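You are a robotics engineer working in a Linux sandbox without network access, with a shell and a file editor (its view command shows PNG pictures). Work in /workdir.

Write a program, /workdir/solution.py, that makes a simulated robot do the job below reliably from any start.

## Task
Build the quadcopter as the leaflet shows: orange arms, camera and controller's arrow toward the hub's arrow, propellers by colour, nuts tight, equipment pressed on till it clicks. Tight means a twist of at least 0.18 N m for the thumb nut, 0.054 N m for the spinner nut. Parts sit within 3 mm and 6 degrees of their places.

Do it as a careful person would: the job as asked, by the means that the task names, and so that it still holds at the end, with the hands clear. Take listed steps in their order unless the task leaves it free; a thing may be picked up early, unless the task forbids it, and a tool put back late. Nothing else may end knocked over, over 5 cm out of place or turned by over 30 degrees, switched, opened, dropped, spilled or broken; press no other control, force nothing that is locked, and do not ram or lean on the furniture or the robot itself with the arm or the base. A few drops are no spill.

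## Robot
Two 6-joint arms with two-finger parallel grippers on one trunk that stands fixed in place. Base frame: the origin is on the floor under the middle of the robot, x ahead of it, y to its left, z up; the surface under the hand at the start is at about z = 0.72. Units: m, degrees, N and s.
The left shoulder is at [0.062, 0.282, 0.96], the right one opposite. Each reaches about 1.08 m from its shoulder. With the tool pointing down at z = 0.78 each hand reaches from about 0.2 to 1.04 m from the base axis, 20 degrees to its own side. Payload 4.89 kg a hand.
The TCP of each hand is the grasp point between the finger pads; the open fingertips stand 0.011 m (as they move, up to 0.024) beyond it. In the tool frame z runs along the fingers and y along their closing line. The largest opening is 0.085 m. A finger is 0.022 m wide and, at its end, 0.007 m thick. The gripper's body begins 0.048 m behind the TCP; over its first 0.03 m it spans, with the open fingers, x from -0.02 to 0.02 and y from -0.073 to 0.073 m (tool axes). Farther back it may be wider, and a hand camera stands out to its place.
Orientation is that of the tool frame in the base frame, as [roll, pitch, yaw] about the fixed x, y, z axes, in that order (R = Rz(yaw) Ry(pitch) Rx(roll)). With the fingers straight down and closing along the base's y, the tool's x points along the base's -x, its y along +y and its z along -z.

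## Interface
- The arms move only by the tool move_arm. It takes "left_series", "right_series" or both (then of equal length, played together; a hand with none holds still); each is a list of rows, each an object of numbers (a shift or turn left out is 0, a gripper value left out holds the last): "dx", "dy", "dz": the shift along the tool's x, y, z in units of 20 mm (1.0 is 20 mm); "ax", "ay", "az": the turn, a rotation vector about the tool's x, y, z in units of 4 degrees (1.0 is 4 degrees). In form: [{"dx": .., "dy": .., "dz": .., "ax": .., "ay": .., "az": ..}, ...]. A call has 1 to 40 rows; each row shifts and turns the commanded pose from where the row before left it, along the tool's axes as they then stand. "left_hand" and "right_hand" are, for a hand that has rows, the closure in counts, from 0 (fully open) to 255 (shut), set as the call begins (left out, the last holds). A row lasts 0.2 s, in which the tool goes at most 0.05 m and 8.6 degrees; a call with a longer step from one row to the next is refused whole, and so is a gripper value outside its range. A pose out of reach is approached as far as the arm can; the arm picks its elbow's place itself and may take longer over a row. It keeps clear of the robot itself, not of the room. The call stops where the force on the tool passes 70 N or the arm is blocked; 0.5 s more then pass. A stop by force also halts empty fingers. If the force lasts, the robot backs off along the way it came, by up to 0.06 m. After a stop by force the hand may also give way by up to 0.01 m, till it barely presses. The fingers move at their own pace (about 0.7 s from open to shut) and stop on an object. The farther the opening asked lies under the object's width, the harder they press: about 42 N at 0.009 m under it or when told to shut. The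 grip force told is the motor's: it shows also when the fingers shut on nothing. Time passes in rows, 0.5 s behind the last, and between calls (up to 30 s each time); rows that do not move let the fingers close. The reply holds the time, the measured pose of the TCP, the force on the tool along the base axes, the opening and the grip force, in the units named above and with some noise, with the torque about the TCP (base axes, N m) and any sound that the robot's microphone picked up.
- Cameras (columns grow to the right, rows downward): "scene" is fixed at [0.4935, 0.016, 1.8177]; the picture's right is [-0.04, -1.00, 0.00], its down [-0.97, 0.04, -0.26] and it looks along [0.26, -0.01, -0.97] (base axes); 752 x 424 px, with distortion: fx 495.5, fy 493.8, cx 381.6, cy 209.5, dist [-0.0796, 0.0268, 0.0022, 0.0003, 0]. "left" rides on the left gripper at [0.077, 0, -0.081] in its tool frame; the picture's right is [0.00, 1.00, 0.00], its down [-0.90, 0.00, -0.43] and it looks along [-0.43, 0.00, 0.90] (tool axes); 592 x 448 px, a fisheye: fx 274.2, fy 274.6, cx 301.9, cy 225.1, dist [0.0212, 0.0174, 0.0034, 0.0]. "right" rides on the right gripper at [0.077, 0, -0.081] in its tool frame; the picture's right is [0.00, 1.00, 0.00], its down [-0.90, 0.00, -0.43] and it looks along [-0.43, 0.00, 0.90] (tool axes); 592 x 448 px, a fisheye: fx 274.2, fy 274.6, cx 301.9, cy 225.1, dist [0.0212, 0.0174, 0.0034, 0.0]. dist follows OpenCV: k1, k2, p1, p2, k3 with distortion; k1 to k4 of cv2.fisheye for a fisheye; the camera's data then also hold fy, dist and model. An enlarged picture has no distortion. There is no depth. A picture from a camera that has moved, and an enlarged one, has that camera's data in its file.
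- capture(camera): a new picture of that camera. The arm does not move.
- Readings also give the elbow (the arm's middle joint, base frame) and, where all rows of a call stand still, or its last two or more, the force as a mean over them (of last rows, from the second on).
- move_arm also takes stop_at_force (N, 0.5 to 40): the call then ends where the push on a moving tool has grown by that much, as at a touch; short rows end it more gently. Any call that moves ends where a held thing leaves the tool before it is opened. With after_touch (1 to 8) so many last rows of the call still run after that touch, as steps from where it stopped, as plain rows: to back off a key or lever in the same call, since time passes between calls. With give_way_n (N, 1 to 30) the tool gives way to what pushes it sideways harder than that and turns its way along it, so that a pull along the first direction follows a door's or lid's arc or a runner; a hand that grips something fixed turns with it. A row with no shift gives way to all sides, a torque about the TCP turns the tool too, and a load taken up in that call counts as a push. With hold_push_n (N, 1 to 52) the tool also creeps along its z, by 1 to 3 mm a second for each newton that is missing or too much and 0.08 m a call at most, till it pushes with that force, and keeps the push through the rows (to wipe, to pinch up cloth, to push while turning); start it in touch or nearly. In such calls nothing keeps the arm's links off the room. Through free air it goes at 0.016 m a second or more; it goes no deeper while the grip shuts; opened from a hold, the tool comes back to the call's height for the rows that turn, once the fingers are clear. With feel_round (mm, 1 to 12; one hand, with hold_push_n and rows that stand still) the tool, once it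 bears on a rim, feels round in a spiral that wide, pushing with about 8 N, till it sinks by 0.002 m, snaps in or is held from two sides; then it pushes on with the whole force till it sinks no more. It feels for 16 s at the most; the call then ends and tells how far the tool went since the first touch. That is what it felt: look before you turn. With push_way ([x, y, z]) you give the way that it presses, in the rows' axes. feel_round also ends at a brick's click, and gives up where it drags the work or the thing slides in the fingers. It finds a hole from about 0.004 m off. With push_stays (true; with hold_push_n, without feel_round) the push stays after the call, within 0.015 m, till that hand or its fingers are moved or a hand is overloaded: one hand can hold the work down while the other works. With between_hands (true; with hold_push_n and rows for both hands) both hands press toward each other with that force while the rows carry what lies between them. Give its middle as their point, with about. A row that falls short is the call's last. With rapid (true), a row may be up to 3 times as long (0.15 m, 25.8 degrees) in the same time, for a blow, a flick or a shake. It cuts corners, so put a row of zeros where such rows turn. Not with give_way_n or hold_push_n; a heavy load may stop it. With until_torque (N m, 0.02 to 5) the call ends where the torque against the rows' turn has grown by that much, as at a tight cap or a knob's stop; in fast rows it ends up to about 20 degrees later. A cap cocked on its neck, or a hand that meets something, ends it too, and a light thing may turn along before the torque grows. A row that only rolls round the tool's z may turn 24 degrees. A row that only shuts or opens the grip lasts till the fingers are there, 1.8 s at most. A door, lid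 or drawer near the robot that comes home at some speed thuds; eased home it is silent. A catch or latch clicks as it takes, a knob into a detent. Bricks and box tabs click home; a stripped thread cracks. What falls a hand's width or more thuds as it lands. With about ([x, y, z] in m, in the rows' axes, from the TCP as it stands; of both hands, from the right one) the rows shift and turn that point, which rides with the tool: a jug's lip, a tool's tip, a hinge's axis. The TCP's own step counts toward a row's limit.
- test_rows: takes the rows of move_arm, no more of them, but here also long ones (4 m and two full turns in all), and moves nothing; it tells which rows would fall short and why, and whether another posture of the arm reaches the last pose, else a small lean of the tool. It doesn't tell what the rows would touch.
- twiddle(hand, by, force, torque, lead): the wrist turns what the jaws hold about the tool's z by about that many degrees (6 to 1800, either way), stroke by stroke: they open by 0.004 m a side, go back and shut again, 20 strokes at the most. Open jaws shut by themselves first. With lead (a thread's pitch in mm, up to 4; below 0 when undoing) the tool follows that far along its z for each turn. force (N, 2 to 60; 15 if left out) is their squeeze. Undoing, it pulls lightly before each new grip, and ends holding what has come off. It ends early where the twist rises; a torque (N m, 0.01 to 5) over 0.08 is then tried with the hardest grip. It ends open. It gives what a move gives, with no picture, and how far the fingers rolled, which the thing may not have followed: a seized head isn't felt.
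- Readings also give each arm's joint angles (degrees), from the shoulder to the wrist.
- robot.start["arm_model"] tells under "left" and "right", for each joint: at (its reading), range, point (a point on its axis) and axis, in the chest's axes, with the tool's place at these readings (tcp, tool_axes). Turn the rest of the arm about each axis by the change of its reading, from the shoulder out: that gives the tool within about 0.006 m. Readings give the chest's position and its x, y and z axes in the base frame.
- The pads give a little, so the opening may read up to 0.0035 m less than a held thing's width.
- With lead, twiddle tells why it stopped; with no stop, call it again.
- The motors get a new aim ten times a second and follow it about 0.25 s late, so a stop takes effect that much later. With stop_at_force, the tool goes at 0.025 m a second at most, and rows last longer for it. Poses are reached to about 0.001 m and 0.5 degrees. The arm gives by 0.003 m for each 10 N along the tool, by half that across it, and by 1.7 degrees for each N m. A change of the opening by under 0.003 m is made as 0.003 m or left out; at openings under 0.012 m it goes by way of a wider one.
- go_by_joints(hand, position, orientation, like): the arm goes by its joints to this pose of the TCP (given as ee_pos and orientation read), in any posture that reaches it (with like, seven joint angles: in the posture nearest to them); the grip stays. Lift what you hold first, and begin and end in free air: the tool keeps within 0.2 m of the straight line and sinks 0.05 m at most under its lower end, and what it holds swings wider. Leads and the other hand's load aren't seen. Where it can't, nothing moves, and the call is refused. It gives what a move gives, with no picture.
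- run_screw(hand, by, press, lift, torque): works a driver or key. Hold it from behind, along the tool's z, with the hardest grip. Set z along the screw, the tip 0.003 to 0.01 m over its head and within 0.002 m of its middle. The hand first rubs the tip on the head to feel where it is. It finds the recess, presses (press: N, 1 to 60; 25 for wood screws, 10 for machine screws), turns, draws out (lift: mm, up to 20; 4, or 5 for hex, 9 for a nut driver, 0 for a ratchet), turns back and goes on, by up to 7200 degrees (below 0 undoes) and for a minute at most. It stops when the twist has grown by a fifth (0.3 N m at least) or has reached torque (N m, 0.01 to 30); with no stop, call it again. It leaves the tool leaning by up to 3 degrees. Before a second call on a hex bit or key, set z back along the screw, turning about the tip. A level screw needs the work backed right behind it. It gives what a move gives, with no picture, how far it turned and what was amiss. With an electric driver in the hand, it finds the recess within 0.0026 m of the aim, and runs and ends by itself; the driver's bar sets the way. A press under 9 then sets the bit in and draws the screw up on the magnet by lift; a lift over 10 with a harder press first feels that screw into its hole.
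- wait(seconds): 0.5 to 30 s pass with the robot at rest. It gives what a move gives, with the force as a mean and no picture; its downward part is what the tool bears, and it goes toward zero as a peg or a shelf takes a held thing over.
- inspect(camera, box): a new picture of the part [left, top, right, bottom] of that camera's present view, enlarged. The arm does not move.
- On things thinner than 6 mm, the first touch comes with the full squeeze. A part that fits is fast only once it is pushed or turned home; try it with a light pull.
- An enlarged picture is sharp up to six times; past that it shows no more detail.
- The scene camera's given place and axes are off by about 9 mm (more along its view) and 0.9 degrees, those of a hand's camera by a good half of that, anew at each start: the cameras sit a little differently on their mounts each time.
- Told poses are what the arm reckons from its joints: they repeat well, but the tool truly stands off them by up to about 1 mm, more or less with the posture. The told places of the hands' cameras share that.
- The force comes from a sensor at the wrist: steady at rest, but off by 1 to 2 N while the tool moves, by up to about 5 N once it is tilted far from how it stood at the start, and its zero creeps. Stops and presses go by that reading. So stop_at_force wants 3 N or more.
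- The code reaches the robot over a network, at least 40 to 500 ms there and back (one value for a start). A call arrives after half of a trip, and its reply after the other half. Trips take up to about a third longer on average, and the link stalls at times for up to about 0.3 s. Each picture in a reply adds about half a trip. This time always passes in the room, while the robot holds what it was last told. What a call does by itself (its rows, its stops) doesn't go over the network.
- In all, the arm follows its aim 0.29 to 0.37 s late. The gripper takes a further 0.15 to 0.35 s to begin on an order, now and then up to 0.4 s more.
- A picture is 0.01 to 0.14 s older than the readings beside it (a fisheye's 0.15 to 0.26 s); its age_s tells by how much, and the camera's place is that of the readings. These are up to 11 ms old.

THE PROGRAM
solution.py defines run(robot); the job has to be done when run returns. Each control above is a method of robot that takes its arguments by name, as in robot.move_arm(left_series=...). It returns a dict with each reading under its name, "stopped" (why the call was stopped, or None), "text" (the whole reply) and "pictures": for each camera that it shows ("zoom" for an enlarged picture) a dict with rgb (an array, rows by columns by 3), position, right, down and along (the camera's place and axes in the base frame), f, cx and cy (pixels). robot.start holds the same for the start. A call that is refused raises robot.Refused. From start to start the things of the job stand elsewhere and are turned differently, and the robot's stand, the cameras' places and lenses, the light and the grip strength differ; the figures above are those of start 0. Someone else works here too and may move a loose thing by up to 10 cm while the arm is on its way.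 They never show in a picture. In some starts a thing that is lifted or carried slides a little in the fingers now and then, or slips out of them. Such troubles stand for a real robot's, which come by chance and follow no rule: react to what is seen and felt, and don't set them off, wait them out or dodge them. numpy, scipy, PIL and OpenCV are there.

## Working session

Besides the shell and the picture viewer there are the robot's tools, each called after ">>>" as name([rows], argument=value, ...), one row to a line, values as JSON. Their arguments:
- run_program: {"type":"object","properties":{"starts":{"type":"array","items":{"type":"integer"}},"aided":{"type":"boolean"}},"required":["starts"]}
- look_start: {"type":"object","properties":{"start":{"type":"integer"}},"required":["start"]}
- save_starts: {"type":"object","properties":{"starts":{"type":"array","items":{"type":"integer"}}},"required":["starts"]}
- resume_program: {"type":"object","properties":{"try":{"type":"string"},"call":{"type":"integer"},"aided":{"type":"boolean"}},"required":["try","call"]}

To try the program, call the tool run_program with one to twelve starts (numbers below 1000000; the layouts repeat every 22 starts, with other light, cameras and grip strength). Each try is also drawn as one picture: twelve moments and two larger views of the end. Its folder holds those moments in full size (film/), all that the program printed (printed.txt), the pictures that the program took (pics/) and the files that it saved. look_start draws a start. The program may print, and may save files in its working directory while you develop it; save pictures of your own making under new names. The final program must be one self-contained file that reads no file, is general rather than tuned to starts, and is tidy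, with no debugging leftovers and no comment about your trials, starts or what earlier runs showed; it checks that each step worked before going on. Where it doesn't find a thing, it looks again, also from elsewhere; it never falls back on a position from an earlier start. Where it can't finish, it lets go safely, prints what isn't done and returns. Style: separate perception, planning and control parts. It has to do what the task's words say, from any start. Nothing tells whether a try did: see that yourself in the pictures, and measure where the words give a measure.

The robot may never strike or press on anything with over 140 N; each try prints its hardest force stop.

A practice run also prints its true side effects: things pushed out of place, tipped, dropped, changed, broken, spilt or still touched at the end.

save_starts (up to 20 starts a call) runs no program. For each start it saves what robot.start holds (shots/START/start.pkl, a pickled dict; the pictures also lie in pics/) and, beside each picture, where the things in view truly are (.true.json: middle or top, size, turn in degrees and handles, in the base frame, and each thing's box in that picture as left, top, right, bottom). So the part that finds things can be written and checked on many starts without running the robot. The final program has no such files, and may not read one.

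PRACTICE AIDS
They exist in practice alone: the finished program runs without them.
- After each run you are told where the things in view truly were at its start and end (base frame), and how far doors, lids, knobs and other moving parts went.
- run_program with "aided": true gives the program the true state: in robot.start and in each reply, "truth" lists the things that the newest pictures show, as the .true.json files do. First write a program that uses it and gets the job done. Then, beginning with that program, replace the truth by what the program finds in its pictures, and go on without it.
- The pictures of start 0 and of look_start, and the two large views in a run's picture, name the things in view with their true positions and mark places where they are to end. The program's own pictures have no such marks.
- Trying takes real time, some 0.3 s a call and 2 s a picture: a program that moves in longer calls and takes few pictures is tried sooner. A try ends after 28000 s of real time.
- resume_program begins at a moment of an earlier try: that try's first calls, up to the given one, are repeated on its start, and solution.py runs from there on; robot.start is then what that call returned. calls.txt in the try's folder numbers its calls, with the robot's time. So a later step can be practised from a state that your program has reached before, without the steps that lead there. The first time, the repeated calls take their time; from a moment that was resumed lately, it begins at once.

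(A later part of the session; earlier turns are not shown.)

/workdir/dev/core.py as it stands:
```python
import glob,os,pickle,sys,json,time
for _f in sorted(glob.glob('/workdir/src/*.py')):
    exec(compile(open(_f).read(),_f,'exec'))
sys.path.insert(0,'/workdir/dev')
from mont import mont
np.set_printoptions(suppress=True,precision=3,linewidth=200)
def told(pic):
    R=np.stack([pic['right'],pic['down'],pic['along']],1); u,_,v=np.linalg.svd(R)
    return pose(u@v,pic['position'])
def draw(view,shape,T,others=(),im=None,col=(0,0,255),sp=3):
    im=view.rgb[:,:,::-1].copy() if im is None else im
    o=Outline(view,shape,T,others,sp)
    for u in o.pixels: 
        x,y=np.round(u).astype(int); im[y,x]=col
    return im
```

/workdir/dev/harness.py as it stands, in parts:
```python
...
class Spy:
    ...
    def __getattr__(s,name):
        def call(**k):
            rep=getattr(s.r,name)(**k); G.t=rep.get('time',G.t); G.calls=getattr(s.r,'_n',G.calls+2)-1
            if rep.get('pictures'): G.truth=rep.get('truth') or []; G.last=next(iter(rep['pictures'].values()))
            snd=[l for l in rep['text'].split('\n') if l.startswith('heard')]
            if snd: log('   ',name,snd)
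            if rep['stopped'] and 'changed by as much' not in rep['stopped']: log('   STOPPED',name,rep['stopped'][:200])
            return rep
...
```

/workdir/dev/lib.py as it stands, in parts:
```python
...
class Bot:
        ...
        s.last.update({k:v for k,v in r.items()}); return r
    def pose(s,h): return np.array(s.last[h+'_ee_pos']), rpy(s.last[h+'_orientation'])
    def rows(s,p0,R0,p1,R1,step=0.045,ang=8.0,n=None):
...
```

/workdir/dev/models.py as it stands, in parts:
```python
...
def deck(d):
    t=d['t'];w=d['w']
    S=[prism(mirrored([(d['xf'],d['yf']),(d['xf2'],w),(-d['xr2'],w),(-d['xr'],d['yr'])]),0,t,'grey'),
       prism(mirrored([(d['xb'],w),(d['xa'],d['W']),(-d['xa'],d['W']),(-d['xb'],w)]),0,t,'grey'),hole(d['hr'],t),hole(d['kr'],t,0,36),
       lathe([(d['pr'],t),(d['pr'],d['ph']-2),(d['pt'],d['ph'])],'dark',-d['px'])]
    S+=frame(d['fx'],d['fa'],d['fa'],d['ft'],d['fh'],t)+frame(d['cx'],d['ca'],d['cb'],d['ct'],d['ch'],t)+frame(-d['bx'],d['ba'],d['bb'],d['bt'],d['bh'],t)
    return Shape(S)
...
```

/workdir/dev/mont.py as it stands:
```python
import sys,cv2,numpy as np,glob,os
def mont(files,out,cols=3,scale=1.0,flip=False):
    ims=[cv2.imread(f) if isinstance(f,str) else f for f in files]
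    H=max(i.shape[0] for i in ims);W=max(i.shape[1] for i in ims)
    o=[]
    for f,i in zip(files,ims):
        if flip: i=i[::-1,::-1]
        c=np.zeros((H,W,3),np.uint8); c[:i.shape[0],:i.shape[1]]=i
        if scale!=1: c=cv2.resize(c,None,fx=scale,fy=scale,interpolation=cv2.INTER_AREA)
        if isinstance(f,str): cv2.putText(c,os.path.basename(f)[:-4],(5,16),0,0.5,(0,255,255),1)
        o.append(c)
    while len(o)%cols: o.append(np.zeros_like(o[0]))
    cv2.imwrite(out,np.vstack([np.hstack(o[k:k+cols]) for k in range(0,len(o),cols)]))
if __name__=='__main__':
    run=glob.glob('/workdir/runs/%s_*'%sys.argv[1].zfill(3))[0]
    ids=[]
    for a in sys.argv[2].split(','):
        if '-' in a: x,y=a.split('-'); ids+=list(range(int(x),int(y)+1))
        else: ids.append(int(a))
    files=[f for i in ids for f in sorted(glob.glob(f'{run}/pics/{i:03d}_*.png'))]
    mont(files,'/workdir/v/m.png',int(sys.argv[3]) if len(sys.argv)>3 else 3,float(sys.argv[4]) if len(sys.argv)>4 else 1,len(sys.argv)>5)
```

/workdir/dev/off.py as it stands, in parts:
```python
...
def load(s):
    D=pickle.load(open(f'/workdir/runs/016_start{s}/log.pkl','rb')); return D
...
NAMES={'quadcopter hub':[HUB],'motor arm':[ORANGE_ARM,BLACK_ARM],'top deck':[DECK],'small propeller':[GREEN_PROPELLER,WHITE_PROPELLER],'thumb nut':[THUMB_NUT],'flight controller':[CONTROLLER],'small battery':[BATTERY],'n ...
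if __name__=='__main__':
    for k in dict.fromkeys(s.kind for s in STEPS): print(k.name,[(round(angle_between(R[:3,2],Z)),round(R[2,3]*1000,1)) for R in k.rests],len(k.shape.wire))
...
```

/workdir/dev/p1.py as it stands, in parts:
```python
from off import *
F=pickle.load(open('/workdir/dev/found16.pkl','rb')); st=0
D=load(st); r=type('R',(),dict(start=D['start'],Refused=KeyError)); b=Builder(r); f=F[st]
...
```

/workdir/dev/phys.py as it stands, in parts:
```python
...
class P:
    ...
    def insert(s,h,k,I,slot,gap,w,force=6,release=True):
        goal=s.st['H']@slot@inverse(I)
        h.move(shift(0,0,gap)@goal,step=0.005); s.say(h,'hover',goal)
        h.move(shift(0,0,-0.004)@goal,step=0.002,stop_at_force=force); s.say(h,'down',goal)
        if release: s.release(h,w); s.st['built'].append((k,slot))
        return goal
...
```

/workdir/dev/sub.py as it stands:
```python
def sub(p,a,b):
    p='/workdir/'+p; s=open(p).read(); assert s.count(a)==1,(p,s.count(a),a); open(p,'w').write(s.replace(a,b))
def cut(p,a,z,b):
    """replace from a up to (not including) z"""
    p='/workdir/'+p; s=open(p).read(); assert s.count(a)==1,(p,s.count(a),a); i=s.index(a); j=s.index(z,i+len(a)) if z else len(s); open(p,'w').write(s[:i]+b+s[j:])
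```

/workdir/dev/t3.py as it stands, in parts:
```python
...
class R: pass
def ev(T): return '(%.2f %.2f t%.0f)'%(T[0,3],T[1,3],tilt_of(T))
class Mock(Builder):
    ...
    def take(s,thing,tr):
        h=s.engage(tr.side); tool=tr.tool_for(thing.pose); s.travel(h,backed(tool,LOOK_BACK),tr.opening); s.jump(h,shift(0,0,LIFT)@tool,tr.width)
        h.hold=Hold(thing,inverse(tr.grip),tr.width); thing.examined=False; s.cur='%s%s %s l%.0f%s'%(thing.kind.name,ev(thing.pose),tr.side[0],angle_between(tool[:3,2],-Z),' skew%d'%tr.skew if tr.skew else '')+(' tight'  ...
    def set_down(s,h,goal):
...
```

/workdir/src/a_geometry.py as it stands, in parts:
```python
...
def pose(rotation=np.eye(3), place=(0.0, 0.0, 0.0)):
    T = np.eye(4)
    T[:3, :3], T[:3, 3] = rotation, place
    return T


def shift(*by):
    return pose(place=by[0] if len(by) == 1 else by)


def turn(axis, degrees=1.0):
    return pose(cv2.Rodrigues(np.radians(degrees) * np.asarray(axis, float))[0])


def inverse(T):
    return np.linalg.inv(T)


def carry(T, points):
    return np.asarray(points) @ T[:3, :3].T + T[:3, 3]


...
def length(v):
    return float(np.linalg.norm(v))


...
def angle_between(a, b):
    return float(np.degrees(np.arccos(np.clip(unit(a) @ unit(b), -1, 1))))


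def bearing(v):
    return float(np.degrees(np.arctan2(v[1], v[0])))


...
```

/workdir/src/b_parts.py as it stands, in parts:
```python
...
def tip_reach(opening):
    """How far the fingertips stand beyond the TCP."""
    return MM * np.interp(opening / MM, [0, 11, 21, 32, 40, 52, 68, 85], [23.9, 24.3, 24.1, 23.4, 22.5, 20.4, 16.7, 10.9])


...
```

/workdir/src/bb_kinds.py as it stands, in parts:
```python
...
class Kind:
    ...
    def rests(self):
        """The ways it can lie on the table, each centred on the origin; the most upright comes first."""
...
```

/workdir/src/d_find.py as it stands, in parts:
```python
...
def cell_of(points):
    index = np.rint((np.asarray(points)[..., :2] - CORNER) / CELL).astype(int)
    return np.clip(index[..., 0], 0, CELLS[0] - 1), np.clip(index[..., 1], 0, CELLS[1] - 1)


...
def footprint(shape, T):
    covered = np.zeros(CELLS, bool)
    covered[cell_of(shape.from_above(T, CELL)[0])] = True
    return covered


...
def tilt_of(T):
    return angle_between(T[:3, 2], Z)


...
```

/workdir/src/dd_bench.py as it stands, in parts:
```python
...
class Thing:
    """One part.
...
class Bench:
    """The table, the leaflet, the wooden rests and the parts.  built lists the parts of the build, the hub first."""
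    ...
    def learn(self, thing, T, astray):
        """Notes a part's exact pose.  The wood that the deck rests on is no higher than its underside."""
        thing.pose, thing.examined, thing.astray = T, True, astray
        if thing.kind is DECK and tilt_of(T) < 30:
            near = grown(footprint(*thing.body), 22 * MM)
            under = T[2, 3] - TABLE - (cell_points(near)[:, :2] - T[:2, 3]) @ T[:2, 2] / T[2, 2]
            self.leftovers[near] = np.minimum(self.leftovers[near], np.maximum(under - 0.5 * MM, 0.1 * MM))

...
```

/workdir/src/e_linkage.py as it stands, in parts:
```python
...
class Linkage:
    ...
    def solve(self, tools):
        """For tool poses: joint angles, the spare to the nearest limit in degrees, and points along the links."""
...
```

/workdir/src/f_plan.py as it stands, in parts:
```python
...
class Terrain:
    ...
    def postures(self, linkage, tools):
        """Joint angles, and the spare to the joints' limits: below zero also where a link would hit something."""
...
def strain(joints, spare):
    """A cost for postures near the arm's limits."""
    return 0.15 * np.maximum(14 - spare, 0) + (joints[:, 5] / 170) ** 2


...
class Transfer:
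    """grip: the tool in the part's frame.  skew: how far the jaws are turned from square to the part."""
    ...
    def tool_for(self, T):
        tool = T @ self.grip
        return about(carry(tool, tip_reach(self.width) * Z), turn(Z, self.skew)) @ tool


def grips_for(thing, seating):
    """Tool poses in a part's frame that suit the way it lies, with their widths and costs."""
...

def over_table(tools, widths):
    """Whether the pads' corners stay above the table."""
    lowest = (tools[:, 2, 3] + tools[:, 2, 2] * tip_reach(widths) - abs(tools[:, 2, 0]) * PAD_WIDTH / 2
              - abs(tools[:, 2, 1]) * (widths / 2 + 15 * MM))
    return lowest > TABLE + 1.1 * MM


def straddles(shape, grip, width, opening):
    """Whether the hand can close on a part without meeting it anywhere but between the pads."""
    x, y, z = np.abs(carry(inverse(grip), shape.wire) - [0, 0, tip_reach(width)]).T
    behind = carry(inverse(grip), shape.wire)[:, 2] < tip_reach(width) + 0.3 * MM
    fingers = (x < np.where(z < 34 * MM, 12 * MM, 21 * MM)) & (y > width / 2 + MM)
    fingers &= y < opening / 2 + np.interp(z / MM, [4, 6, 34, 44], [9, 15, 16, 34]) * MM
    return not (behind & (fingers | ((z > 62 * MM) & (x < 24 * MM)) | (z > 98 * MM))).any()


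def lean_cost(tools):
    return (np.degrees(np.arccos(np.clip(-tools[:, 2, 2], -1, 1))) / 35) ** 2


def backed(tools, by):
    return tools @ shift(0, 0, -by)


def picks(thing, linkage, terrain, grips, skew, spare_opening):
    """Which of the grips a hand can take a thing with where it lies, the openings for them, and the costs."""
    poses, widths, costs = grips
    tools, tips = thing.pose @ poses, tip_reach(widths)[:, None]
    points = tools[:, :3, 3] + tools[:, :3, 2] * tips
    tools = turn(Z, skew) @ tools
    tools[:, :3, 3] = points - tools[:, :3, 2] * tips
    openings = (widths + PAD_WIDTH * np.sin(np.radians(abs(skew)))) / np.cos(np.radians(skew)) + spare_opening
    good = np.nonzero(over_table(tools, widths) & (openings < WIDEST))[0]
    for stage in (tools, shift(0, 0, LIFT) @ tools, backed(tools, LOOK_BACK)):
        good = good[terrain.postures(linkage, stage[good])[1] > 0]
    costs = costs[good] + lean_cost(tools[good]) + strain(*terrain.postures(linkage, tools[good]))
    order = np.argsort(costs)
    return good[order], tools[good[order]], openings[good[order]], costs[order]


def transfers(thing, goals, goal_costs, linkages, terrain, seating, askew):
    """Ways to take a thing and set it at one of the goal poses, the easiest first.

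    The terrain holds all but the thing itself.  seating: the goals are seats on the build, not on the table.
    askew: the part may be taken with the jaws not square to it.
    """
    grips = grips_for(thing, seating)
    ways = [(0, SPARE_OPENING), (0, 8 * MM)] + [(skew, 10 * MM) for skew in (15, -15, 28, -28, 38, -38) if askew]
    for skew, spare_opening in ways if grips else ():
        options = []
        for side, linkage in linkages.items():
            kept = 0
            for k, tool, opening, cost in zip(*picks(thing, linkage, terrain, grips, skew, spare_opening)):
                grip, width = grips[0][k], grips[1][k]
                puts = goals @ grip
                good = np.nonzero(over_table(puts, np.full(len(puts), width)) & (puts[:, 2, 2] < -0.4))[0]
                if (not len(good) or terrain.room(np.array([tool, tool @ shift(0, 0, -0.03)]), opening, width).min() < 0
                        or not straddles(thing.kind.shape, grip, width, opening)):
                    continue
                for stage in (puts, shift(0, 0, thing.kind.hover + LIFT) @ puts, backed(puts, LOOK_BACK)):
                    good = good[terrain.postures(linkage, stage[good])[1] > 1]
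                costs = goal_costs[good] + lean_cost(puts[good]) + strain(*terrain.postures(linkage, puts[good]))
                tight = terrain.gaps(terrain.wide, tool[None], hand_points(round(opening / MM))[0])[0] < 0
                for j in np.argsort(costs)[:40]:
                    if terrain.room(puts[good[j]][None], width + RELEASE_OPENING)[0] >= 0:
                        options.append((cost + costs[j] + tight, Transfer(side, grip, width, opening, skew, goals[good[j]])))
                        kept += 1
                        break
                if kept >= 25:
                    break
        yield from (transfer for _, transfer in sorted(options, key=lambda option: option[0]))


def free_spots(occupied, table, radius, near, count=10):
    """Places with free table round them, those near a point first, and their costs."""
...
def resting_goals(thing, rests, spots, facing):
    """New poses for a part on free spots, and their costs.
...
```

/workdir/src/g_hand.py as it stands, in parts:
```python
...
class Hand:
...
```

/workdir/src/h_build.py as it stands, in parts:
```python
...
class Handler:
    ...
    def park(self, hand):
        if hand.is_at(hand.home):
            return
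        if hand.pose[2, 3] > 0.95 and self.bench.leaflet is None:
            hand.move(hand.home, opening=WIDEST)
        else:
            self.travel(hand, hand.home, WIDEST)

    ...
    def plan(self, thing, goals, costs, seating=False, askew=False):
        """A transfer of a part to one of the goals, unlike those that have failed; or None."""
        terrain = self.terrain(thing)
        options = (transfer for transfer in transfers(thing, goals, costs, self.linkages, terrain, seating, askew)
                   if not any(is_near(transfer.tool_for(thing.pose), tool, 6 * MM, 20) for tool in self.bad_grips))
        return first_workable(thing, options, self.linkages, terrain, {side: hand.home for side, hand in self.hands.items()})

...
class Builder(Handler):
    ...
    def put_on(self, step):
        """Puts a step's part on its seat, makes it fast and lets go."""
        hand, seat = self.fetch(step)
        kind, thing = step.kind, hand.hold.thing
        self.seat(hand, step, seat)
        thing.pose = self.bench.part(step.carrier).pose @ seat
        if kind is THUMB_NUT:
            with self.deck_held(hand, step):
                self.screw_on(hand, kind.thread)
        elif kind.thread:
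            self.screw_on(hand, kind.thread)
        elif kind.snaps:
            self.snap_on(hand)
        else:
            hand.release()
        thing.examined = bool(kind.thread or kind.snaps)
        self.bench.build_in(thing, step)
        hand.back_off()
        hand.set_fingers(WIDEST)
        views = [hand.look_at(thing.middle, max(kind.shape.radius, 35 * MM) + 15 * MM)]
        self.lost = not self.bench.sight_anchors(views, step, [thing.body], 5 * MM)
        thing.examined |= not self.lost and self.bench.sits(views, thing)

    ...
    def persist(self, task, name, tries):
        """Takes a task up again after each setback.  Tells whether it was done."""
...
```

```bash
cd /workdir && cat dev/off.py | head -30; cat > dev/t4.py <<'E'
"""offline control-flow test: fake robot, perception stubbed"""
import core
from off import *
F=pickle.load(open('/workdir/dev/found16.pkl','rb')); KN={s.kind.name:s.kind for s in STEPS}
def ev(T): return '(%.2f %.2f t%.0f)'%(T[0,3],T[1,3],tilt_of(T))
class Fake:
    class Refused(Exception): pass
    def __init__(s,start): s.start=start; s.d={k:v for k,v in start.items() if k!='pictures'}; s.t=0; s.turned=0; s.w=0
    def rep(s,text='',stopped=None): return dict(s.d,text=text,stopped=stopped)
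    def move_arm(s,**k):
        for side in SIDES:
            rows=k.get(side+'_series')
            if not rows: continue
            assert len(rows)<=40; h=s.b.hands[side]; T=h.pose
            for r in rows:
                v=np.array([r.get(n,0) for n in ('dx','dy','dz','ax','ay','az')]); assert length(v[:3])*.02<=.05 and length(v[3:])*4<=8.6
                T=T@pose(Rotation.from_rotvec(v[3:]*4,degrees=True).as_matrix(),v[:3]*.02); s.t+=.2
            s.t+=.8; s.d[side+'_ee_pos']=T[:3,3]; s.d[side+'_orientation']=Rotation.from_matrix(T[:3,:3]).as_euler('xyz',degrees=True); s.d[side+'_joint angles']=np.insert(h.linkage.solve(T)[0][0],2,0)
            if side+'_hand' in k: s.d[side+'_width']=WIDEST*(1-k[side+'_hand']/255) if k[side+'_hand']<255 else s.w
        return s.rep('heard: snap')
    def twiddle(s,**k):
        s.turned+=k['by']; s.t+=50
        if s.turned>2100: s.turned=0; return s.rep('fingers rolled: 700','rose to the torque asked for')
        return s.rep('fingers rolled: 720')
core.track=lambda v,s,T,*a,**k:(T,.6); core.track_held=lambda v,s,T,*a:(T,.6); core.hunt=lambda v,s,T,*a:(T,.6)
Hand.look_at=lambda *a:None
def study(B,views,thing):
    if thing.kind is DECK and thing.pose[2,3]>0.7205: thing.pose=shift(*thing.pose[:2,3],0.732 if thing.pose[0,3]<1.065 else 0.724)@turn(Z,bearing(thing.pose[:3,0]))
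    thing.pose=shift(0,0,max(TABLE-carry(thing.pose,thing.kind.shape.points)[:,2].min(),0))@thing.pose; B.learn(thing,thing.pose,False)
Bench.study=study
ps=core.plan_steadying
def ps2(*a):
    p=ps(*a)
    if p is None and sys._getframe(1).f_code.co_name=='deck_held': print('   NO HELPER')
    return p
core.plan_steadying=ps2
class Mock(Builder):
    def survey(s): raise SystemExit
    def take(s,thing,tr):
        s.r.w=tr.width; tool=tr.tool_for(thing.pose); s.cur='%s%s %s l%.0f%s'%(thing.kind.name,ev(thing.pose),tr.side[0],angle_between(tool[:3,2],-Z),' skew%d'%tr.skew if tr.skew else '')+(' tight' if tr.opening<tr.width+0.009 else ''); s.n+=1
        if V and (tr.skew or 'tight' in s.cur or tr.goal[2,3]<.74): print('  ',s.cur,'->',ev(tr.goal))
        return super().take(thing,tr)
V='-v' in sys.argv
if __name__=='__main__':
  for st in [int(a) for a in sys.argv[1:] if a!='-v']:
    D=load(st); r=Fake(D['start']); b=r.b=Mock(r); b.r=r; b.n=0; f=F[st]; b.lost=False
    B=b.bench
    for h in b.hands.values(): b.park(h)
    B.table,B.leaflet,B.leftovers=f['table'],f['leaflet'],f['left']; B.loose=[Thing(KN[n],T) for n,T in f['things']]; t0=time.time()
    try:
        for step in STEPS:
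            if not b.persist(functools.partial(b.do,step),'  step %d'%step.number,3): break
        b.persist(b.finish,'fin',2)
    except SystemExit: pass
    print(st,'site',b.site[:2,3],round(bearing(b.site[:3,0])),'built',len(B.built),'takes',b.n,'cpu %.0f sim %.0f'%(time.time()-t0,r.t),flush=True)
E
cd dev && (python3 t4.py 0 1 5 8 9 10 > /tmp/a.txt 2>&1 & python3 t4.py 11 12 13 15 18 > /tmp/b.txt 2>&1; wait; cat /tmp/a.txt /tmp/b.txt)
```

```text
from core import *
STARTS=(0,1,5,8,9,10,11,12,13,15,18)
def load(s):
    D=pickle.load(open(f'/workdir/runs/016_start{s}/log.pkl','rb')); return D
def mk(l,mount): return View(l['pic'],l['pose'],mount,[(finger_shape(round(l['opening']/MM)),l['pose'])])
def hubT(D):
    t=[t for t in D['truth'] if 'hub' in t['name']][0]; return shift(*t['centre'][:2],0.72)@turn(Z,t['yaw']-90)
def survey(s):
    D=load(s); cal=pickle.load(open('/workdir/dev/cal16.pkl','rb'))[s]
    if s==0: cal['right']=CAMERA_MOUNT
    return D,[mk(l,cal[l['hand']]) for l in D['log'] if l['tag']=='survey']
NAMES={'quadcopter hub':[HUB],'motor arm':[ORANGE_ARM,BLACK_ARM],'top deck':[DECK],'small propeller':[GREEN_PROPELLER,WHITE_PROPELLER],'thumb nut':[THUMB_NUT],'flight controller':[CONTROLLER],'small battery':[BATTERY],'nose camera':[CAMERA],'snap canopy':[CANOPY],'compass mast':[MAST],'spinner nut':[SPINNER]}
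if __name__=='__main__':
    for k in dict.fromkeys(s.kind for s in STEPS): print(k.name,[(round(angle_between(R[:3,2],Z)),round(R[2,3]*1000,1)) for R in k.rests],len(k.shape.wire))
    cal={}
    for s in STARTS:
        D=load(s); T0=hubT(D); cal[s]={}
        for h in SIDES:
            t=time.time(); vs=[mk(l,CAMERA_MOUNT) for l in D['log'] if l['tag']=='hub' and l['hand']==h]
            M,T,q=fit_mount(vs,HUB.shape,shift(0.004,-0.003,0)@T0@turn(Z,3)); cal[s][h]=M; E=inverse(CAMERA_MOUNT)@M
            print(s,h,len(vs),(E[:3,3]*1000).round(1),rotation_vector(E).round(2),'hub',((T[:3,3]-T0[:3,3])*1000).round(1),rotation_vector(inverse(T0)@T).round(2),'q %.2f t %.1f'%(q,time.time()-t))
    pickle.dump(cal,open('cal16.pkl','wb'))
0 site [ 0.58 -0.14] -105 built 20 takes 36 cpu 34 sim 2276
1 site [0.59 0.06] -90 built 20 takes 32 cpu 30 sim 2124
5 site [ 0.61 -0.04] 90 built 20 takes 26 cpu 23 sim 1866
8 site [0.57 0.  ] -135 built 20 takes 28 cpu 23 sim 2005
9 site [ 0.53 -0.2 ] 120 built 20 takes 27 cpu 23 sim 1904
10 site [ 0.51 -0.02] 90 built 20 takes 27 cpu 21 sim 1919
11 site [0.59 0.  ] -90 built 20 takes 30 cpu 27 sim 2044
  step 3: there is no way to take the top deck.
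12 site [0.59 0.  ] -90 built 5 takes 6 cpu 12 sim 294
13 site [ 0.55 -0.16] 75 built 20 takes 32 cpu 28 sim 2116
15 site [0.56 0.  ] -90 built 20 takes 28 cpu 24 sim 1999
  step 3: there is no way to take the top deck.
18 site [ 0.57 -0.14] 90 built 5 takes 5 cpu 13 sim 234
```

```bash
cd /workdir/dev && python3 - <<'E'
from off import *
import json
for s in range(20):
    f=glob.glob(f'/workdir/shots/{s}/pics/*scene*.true.json') or glob.glob(f'/workdir/shots/{s}/**/*scene*.true.json',recursive=True)
    d=json.load(open(f[0])); d=d if isinstance(d,list) else d.get('things',d)
    print(s,[(t['name'],np.round(t['centre'],3).tolist(),t.get('yaw'),t.get('tilt')) for t in d if 'deck' in t['name'] or 'holder' in t['name']])
F=pickle.load(open('/workdir/dev/found16.pkl','rb'))
for s in (12,18):
    T=[T for n,T in F[s]['things'] if n=='top deck'][0]; print(s,T[:3,3],bearing(T[:3,0]),tilt_of(T))
E
```

```text
0 [('top deck', [0.988, 0.333, 0.74], -63.0, 0)]
1 [('top deck', [0.998, 0.317, 0.736], -123.0, 9)]
2 [('top deck', [0.865, 0.367, 0.738], 169.0, 6)]
3 [('top deck', [0.876, 0.24, 0.736], 9.0, 5)]
4 [('top deck', [0.917, 0.378, 0.738], -34.0, 6)]
5 [('top deck', [0.921, 0.352, 0.74], 169.0, 0)]
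6 [('top deck', [0.885, 0.353, 0.74], 0.0, 0)]
7 [('top deck', [0.86, 0.363, 0.736], 18.0, 10)]
8 [('top deck', [0.994, 0.373, 0.737], -87.0, 5)]
9 [('top deck', [0.903, 0.337, 0.736], -65.0, 9)]
10 [('top deck', [0.919, 0.312, 0.74], -155.0, 0)]
11 [('top deck', [1.015, 0.356, 0.736], 79.0, 4)]
12 [('top deck', [1.072, 0.212, 0.731], -93.0, 2)]
13 [('top deck', [0.903, 0.153, 0.74], 178.0, 0)]
14 [('top deck', [0.94, 0.387, 0.734], -5.0, 8)]
15 [('top deck', [1.046, 0.238, 0.74], -138.0, 0)]
16 [('top deck', [0.903, 0.273, 0.74], 165.0, 0)]
17 [('top deck', [1.043, 0.237, 0.736], 91.0, 8)]
18 [('top deck', [1.056, 0.256, 0.737], 123.0, 5)]
19 [('top deck', [1.008, 0.383, 0.735], 83.0, 7)]
12 [1.067 0.214 0.721] 177.26754342455044 1.327077981404389
18 [1.057 0.259 0.729] 33.292470795804604 5.059441990295951
```

```bash
cd /workdir && ls shots/12 shots/12/pics; python3 - <<'E'
import cv2,glob,numpy as np
ims=[cv2.imread(glob.glob(f'/workdir/shots/{s}/pics/*scene.png')[0]) for s in (12,18)]
cv2.imwrite('/workdir/v/m.png',np.vstack([cv2.resize(i[0:330,100:700],None,fx=1.8,fy=1.8) for i in ims]))
E
```

```text
shots/12:
pics
start.pkl

shots/12/pics:
000_left.json
000_left.png
000_left.true.json
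000_right.json
000_right.png
000_right.true.json
000_scene.json
000_scene.png
000_scene.true.json
```

View /workdir/v/m.png

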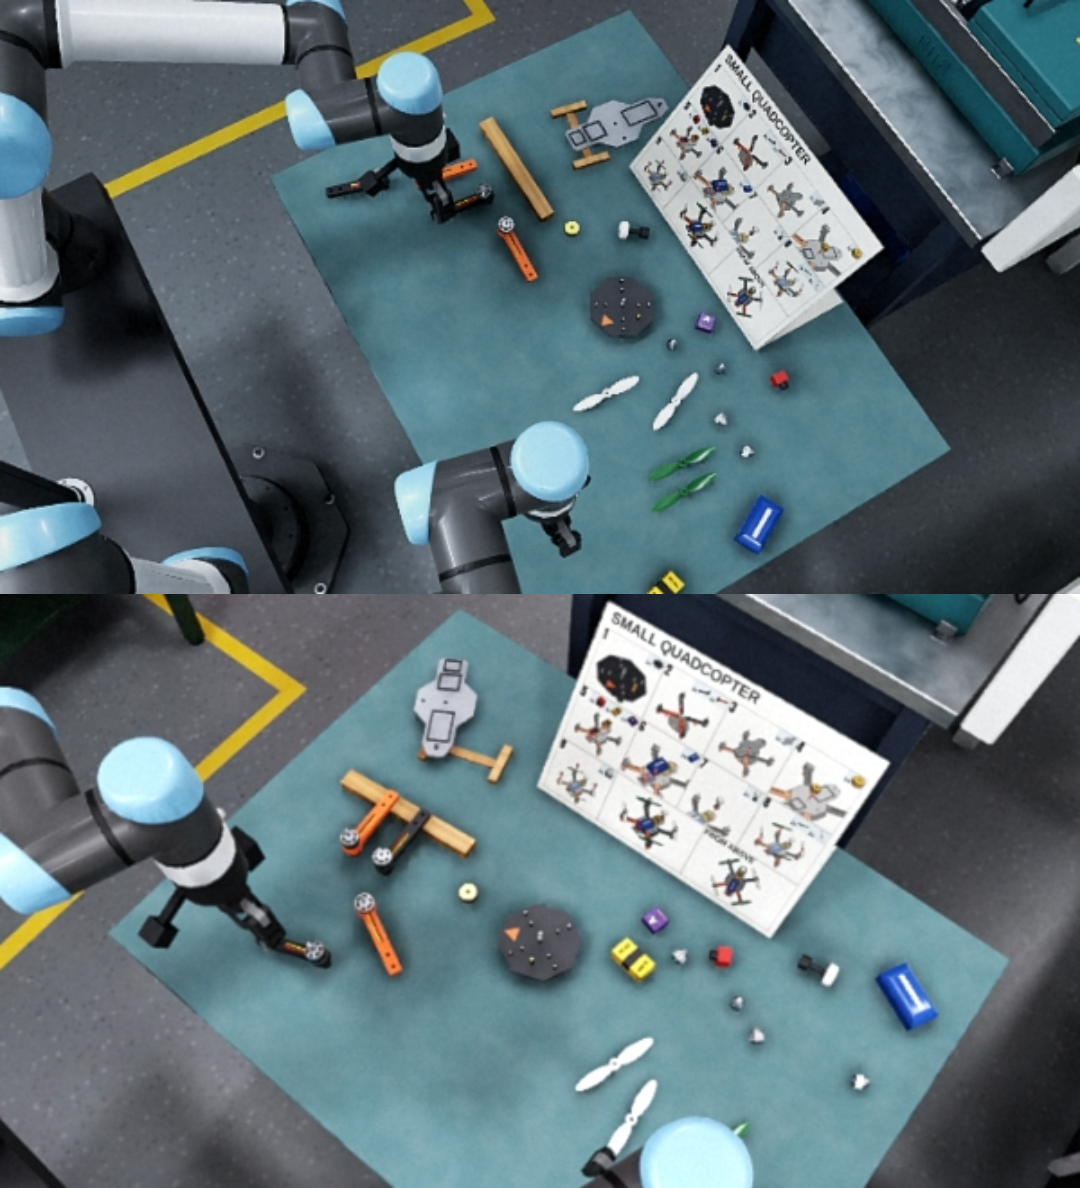

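```bash
cd /workdir/dev && cat > p2.py <<'E'
from t4 import *
def setup(st):
    D=load(st); r=Fake(D['start']); b=r.b=Mock(r); b.r=r; b.n=0; f=F[st]; b.lost=False; B=b.bench
    for h in b.hands.values(): b.park(h)
    B.table,B.leaflet,B.leftovers=f['table'],f['leaflet'],f['left'].copy(); B.loose=[Thing(KN[n],T) for n,T in f['things']]
    return b
if __name__=='__main__':
  for st,dz in ((12,0.002),(18,0)):
    b=setup(st); B=b.bench; deck=[t for t in B.loose if t.kind is DECK][0]; B.learn(deck,shift(0,0,dz)@deck.pose,False)
    B.loose=[t for t in B.loose if t.kind not in (HUB,ORANGE_ARM,BLACK_ARM)]
    terrain=b.terrain(deck); L=b.linkages['left']
    for seating in (True,False):
        poses,widths,costs=grips_for(deck,seating); tools=deck.pose@poses
        ot=over_table(tools,widths); sp=[terrain.postures(L,s)[1] for s in (tools,shift(0,0,LIFT)@tools,backed(tools,LOOK_BACK))]
        raw=L.solve(tools)[1]
        ok=ot&(np.min(sp,0)>0); print(st,seating,len(poses),'table',ot.sum(),'raw',(raw>0).sum(),'reach',[(s>0).sum() for s in sp],'all',ok.sum())
        for o in (16,8):
            room=np.array([terrain.room(np.array([t,backed(t,.03)]),.048+o*MM,.048).min() for t in tools[ok]]); strad=np.array([straddles(DECK.shape,g,.048,.048+o*MM) for g in poses[ok]])
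            print('   open',o,'room ok',(room>0).sum(),'max',room.max() if len(room) else None,'strad',((room>0)&strad).sum())
    im=np.uint8(np.clip(terrain.height/0.03,0,1)*255); im=np.dstack([im,im,np.uint8(footprint(*deck.body))*120+im//2]); c=cell_of(deck.middle)
    cv2.imwrite(f'/tmp/t{st}.png',cv2.resize(im[c[0]-100:c[0]+100,c[1]-100:c[1]+100][::-1,::-1],None,fx=3,fy=3,interpolation=0))
  cv2.imwrite('/workdir/v/m.png',np.hstack([cv2.imread(f'/tmp/t{s}.png') for s in (12,18)]))
E
python3 p2.py
```

```text
12 True 108 table 26 raw 0 reach [np.int64(0), np.int64(0), np.int64(3)] all 0Traceback (most recent call last):
  File "/workdir/dev/p2.py", line 19, in <module>
    print('   open',o,'room ok',(room>0).sum(),'max',room.max() if len(room) else None,'strad',((room>0)&strad).sum())
                                                                                                ~~~~~~~~^~~~~~
TypeError: ufunc 'bitwise_and' not supported for the input types, and the inputs could not be safely coerced to any supported types according to the casting rule ''safe''
```

View /workdir/v/m.png

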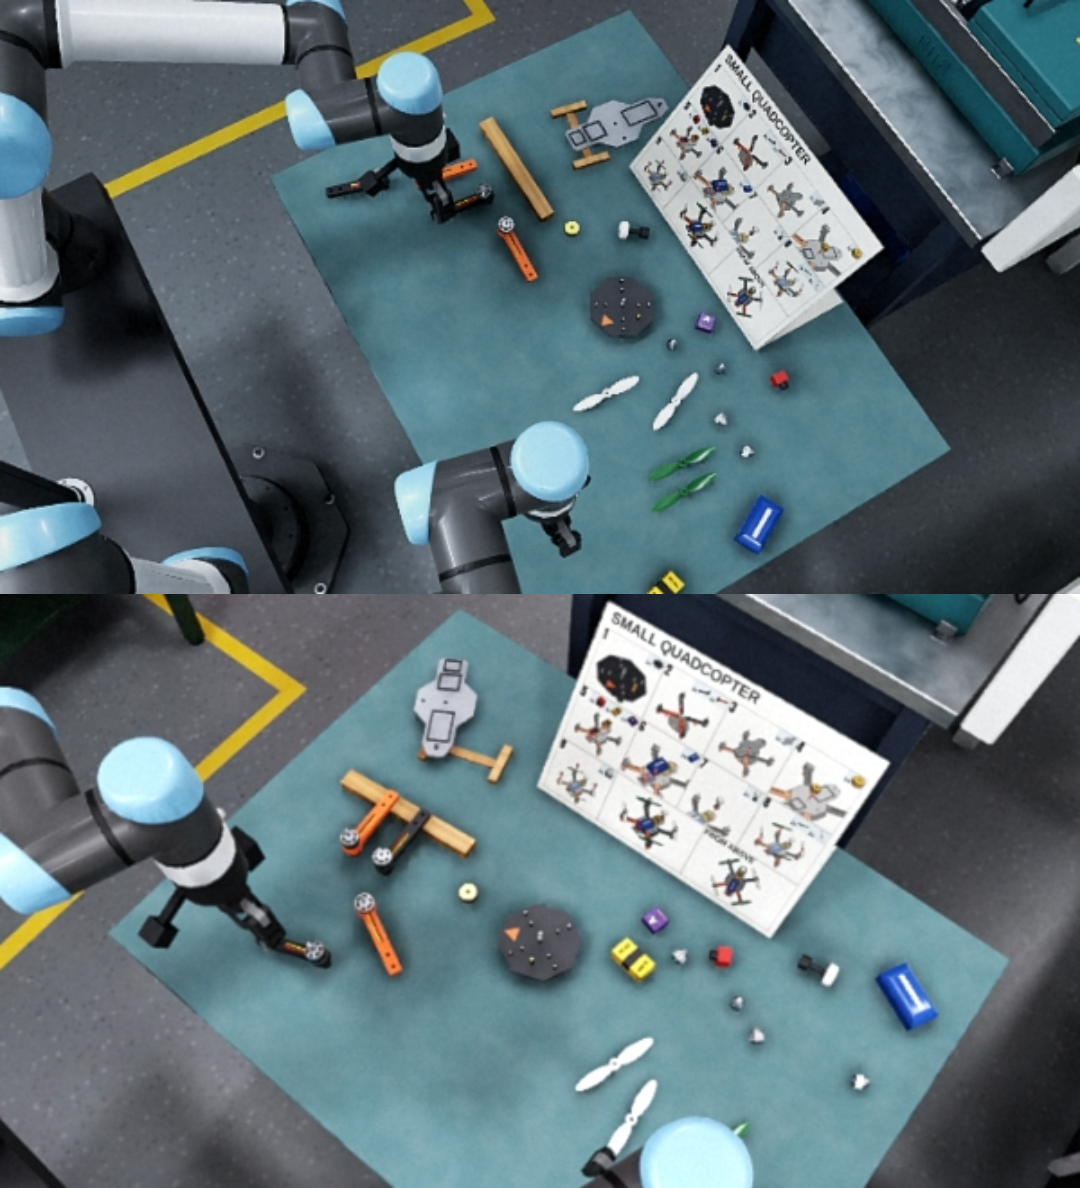

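```bash
cd /workdir/dev && sed -i 's/for g in poses\[ok\]\])/for g in poses[ok]],bool)/' p2.py && sed -i "s/'reach',\[(s>0).sum() for s in sp\]/'reach',[int((s>0).sum()) for s in sp]/" p2.py && python3 p2.py; python3 - <<'E'
import pickle
d=pickle.load(open('/workdir/shots/12/start.pkl','rb')); print(d['arm_model']['left']['range'])
E
```

```text
12 True 108 table 26 raw 0 reach [0, 0, 3] all 0
   open 16 room ok 0 max None strad 0
   open 8 room ok 0 max None strad 0
12 False 2520 table 256 raw 280 reach [210, 280, 383] all 34
   open 16 room ok 3 max 0.0013479852845223914 strad 3
   open 8 room ok 3 max 0.0011885142053741258 strad 3
18 True 108 table 64 raw 12 reach [12, 12, 15] all 12
   open 16 room ok 8 max 0.009421254603228946 strad 8
   open 8 room ok 6 max 0.009421254603228946 strad 6
18 False 2520 table 1224 raw 420 reach [416, 420, 484] all 380
   open 16 room ok 222 max 0.011723620268949565 strad 220
   open 8 room ok 225 max 0.012712837449210024 strad 223
[[-170.0, 170.0], [-95.0, 112.0], [0.0, 0.0], [2.0, 164.0], [-66.0, 273.0], [-170.0, 170.0], [-175.0, 175.0]]
```

```bash
cd /workdir/dev && cat > p3.py <<'E'
from p2 import *
for st in (12,18):
    b=setup(st); B=b.bench; deck=[t for t in B.loose if t.kind is DECK][0]
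    T=deck.pose
    if st==12: T=shift(*T[:2,3],.7233)@turn(Z,bearing(T[:3,0]))@turn(Y,-1.7)
    else: T=shift(*T[:2,3],.732)@turn(Z,bearing(T[:3,0]))
    B.learn(deck,T,False); B.loose=[t for t in B.loose if t.kind not in (HUB,ORANGE_ARM,BLACK_ARM)]; terrain=b.terrain(deck); L=b.linkages['left']
    b.site=shift(.59,0,.72)@turn(Z,-90)
    if st==12:
      for x in (56,64,78):
        for lean in (-30,-20,-10,0,10,20,30):
            t=T@shift(x*MM,0,-1*MM)@turn(Y,lean)@OVER@shift(0,0,-tip_reach(.048)); q,sp,_=L.solve(t); print(x,lean,q[0].round(),sp.round(),terrain.postures(L,t[None])[1].round(),'room %.1f'%(terrain.room(t[None],.064,.048)[0]*1000))
    goals,costs=resting_goals(deck,DECK.rests[:1],b.free_spots(deck),None)
    tr=list(itertools.islice(transfers(deck,goals,costs,b.linkages,terrain,False,True),30)); print(st,len(goals),len(tr),[(t.skew,round(t.opening*1000)) for t in tr[:5]], b.plan(deck,goals,costs,askew=True) is not None)
    im=np.uint8(np.clip(terrain.height/0.03,0,1)*255); im=np.dstack([im,im,np.uint8(footprint(*deck.body))*120+im//2]); c=cell_of(deck.middle)
    cv2.imwrite(f'/tmp/t{st}.png',cv2.resize(im[c[0]-100:c[0]+100,c[1]-100:c[1]+100][::-1,::-1],None,fx=2.5,fy=2.5,interpolation=0))
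cv2.imwrite('/workdir/v/m.png',np.hstack([cv2.imread(f'/tmp/t{s}.png') for s in (12,18)]))
E
python3 p3.py
```

```text
56 -30 [ 4. 88. -0. 56. 89.  1.] [-20.] [-20.] room -2.9
56 -20 [ 4. 87. -0. 66. 90.  1.] [-20.] [-20.] room -1.2
56 -10 [ 4. 87. -0. 76. 90.  1.] [-20.] [-20.] room 0.6
56 0 [ 4. 88. -0. 86. 90.  1.] [-20.] [-20.] room 0.3
56 10 [ 4. 89. -0. 98. 90.  1.] [-20.] [-20.] room -0.6
56 20 [  4.  76.  32. 126.  90.   1.] [12.] [12.] room -1.9
56 30 [  4.  72.  46. 146.  91.   1.] [26.] [26.] room -3.5
64 -30 [ 4. 88. -0. 56. 89.  1.] [-20.] [-20.] room -2.8
64 -20 [ 4. 87. -0. 66. 90.  1.] [-20.] [-20.] room -1.5
64 -10 [ 4. 87. -0. 76. 90.  1.] [-20.] [-20.] room -0.7
64 0 [ 4. 88. -0. 86. 90.  1.] [-20.] [-20.] room -1.6
64 10 [ 4. 89. -0. 98. 90.  1.] [-20.] [-20.] room -3.2
64 20 [  4.  74.  36. 128.  90.   1.] [16.] [16.] room -4.8
64 30 [  4.  71.  49. 148.  91.   1.] [29.] [29.] room -6.3
78 -30 [ 4. 88. -0. 56. 89.  1.] [-20.] [-20.] room -7.2
78 -20 [ 4. 87. -0. 65. 90.  1.] [-20.] [-20.] room -5.5
78 -10 [ 4. 87. -0. 76. 90.  1.] [-20.] [-20.] room -2.9
78 0 [ 4. 88. -0. 86. 90.  1.] [-20.] [-20.] room -1.7
78 10 [  4.  80.  20. 108.  90.   1.] [0.] [0.] room -3.5
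78 20 [  4.  71.  41. 131.  90.   1.] [21.] [21.] room -5.4
78 30 [  4.  69.  53. 150.  91.   1.] [33.] [33.] room -7.2
12 168 0 [] False
18 120 0 [] False
```

View /workdir/v/m.png

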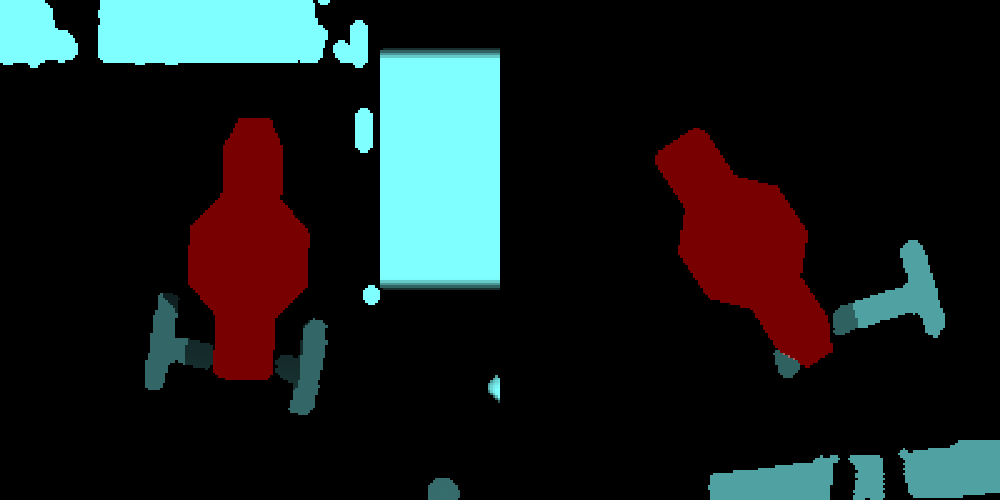

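```bash
cd /workdir && python3 - <<'E'
import sys; sys.path.insert(0,'dev')
from sub import *
cut('src/f_plan.py',"def over_table(tools, widths):","def straddles",'''def table_room(tools, widths):
    """How much lower each tool pose could be before the pads' corners come too near to the table."""
    lowest = (tools[:, 2, 3] + tools[:, 2, 2] * tip_reach(widths) - abs(tools[:, 2, 0]) * PAD_WIDTH / 2
              - abs(tools[:, 2, 1]) * (widths / 2 + 15 * MM))
    return lowest - TABLE - 1.1 * MM


''')
sub('src/f_plan.py',"np.nonzero(over_table(tools, widths) & (openings < WIDEST))","np.nonzero((table_room(tools, widths) > 0) & (openings < WIDEST))")
sub('src/f_plan.py',"""                puts = goals @ grip
                good = np.nonzero(over_table(puts, np.full(len(puts), width)) & (puts[:, 2, 2] < -0.4))[0]
""","""                puts = goals @ grip
                raised = np.maximum(0.2 * MM - table_room(puts, width), 0)
                puts[:, 2, 3] += raised
                good = np.nonzero((raised < thing.kind.shape.radius / 16) & (puts[:, 2, 2] < -0.4))[0]
""")
sub('src/f_plan.py',"""                costs = goal_costs[good] + lean_cost(puts[good]) + strain(*terrain.postures(linkage, puts[good]))
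""","""                costs = (goal_costs + raised / MM + lean_cost(puts))[good] + strain(*terrain.postures(linkage, puts[good]))
""")
sub('src/f_plan.py',"""                        options.append((cost + costs[j] + tight, Transfer(side, grip, width, opening, skew, goals[good[j]])))
""","""                        goal = puts[good[j]] @ inverse(grip)
                        options.append((cost + costs[j] + tight, Transfer(side, grip, width, opening, skew, goal)))
""")
sub('src/f_plan.py',"""    askew: the part may be taken with the jaws not square to it.
""","""    askew: the part may be taken with the jaws not square to it.  Where the pads would touch the table, a long part
    may be let go just above it.
""")
E
grep -n over_table src/*.py; cd dev; python3 p3.py | tail -2; python3 t4.py -v 12 18
```

```text
12 168 30 [(0, 64), (0, 64), (0, 64), (0, 64), (0, 56)] True
18 120 30 [(0, 64), (0, 64), (0, 64), (0, 64), (0, 64)] True
   hub(0.87 -0.12 t0) r l0 -> (0.59 0.00 t0)
   orange arm(0.77 0.02 t11) r l11 -> (0.61 -0.02 t0)
   black arm(0.68 0.20 t11) r l11 -> (0.57 0.02 t0)
   orange arm(0.78 0.26 t10) l l10 -> (0.61 -0.28 t11)
   orange arm(0.61 -0.28 t11) l l11 -> (0.57 -0.02 t0)
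   black arm(0.53 0.34 t10) l l10 -> (0.61 0.02 t0)
   top deck(1.07 0.21 t0) l l15 -> (0.59 0.28 t0)
   camera(1.04 -0.37 t0) r l30 -> (0.59 -0.21 t0)
   controller(0.99 -0.22 t0) r l15 -> (0.59 -0.22 t0)
   mast(0.99 -0.02 t83) l l38 -> (0.59 0.23 t0)
   spinner nut(0.91 -0.22 t90) r l0 -> (0.58 0.20 t90)
   spinner nut(0.58 0.20 t90) l l30 -> (0.59 0.21 t0)
   spinner nut(0.96 -0.30 t0) r l15 -> (0.59 0.21 t0)
   spinner nut(0.91 -0.38 t90) r l0 -> (0.58 0.20 t90)
   spinner nut(0.58 0.20 t90) l l30 -> (0.59 0.21 t0)
   spinner nut(0.92 -0.44 t90) r l0 -> (0.58 0.20 t90)
   spinner nut(0.58 0.20 t90) l l30 -> (0.59 0.21 t0)
12 site [0.59 0.  ] -90 built 20 takes 32 cpu 24 sim 2146
   hub(0.82 -0.13 t0) r l0 -> (0.57 -0.14 t0)
   orange arm(0.67 0.02 t11) r l11 -> (0.55 -0.12 t0)
   black arm(0.58 0.18 t11) l l11 -> (0.59 -0.16 t0)
   orange arm(0.86 0.18 t1) r l19 -> (0.59 -0.12 t0)
   black arm(0.87 0.14 t1) l l1 -> (0.55 -0.16 t0)
   top deck(1.06 0.26 t0) l l30 -> (0.64 0.18 t0)
   camera(0.97 -0.34 t0) r l15 -> (0.57 0.07 t0)
   battery(0.89 -0.24 t0) r l0 -> (0.57 0.09 t0)
   controller(0.96 -0.23 t0) r l15 -> (0.57 0.08 t0)
   canopy(1.09 -0.57 t0) r l45 skew-38 -> (0.72 0.07 t0)
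   mast(1.04 -0.43 t83) r l31 -> (0.56 0.11 t83)
   mast(0.56 0.11 t83) l l38 -> (0.57 0.09 t0)
   spinner nut(0.93 -0.29 t90) r l0 -> (0.56 0.06 t90)
   spinner nut(0.56 0.06 t90) l l30 -> (0.57 0.07 t0)
   spinner nut(0.90 -0.45 t90) r l0 -> (0.56 0.06 t90)
   spinner nut(0.56 0.06 t90) l l30 -> (0.57 0.07 t0)
   spinner nut(0.93 -0.58 t90) r l0 -> (0.56 0.06 t90)
   spinner nut(0.56 0.06 t90) l l30 -> (0.57 0.07 t0)
18 site [ 0.57 -0.14] 90 built 20 takes 33 cpu 24 sim 2168
```

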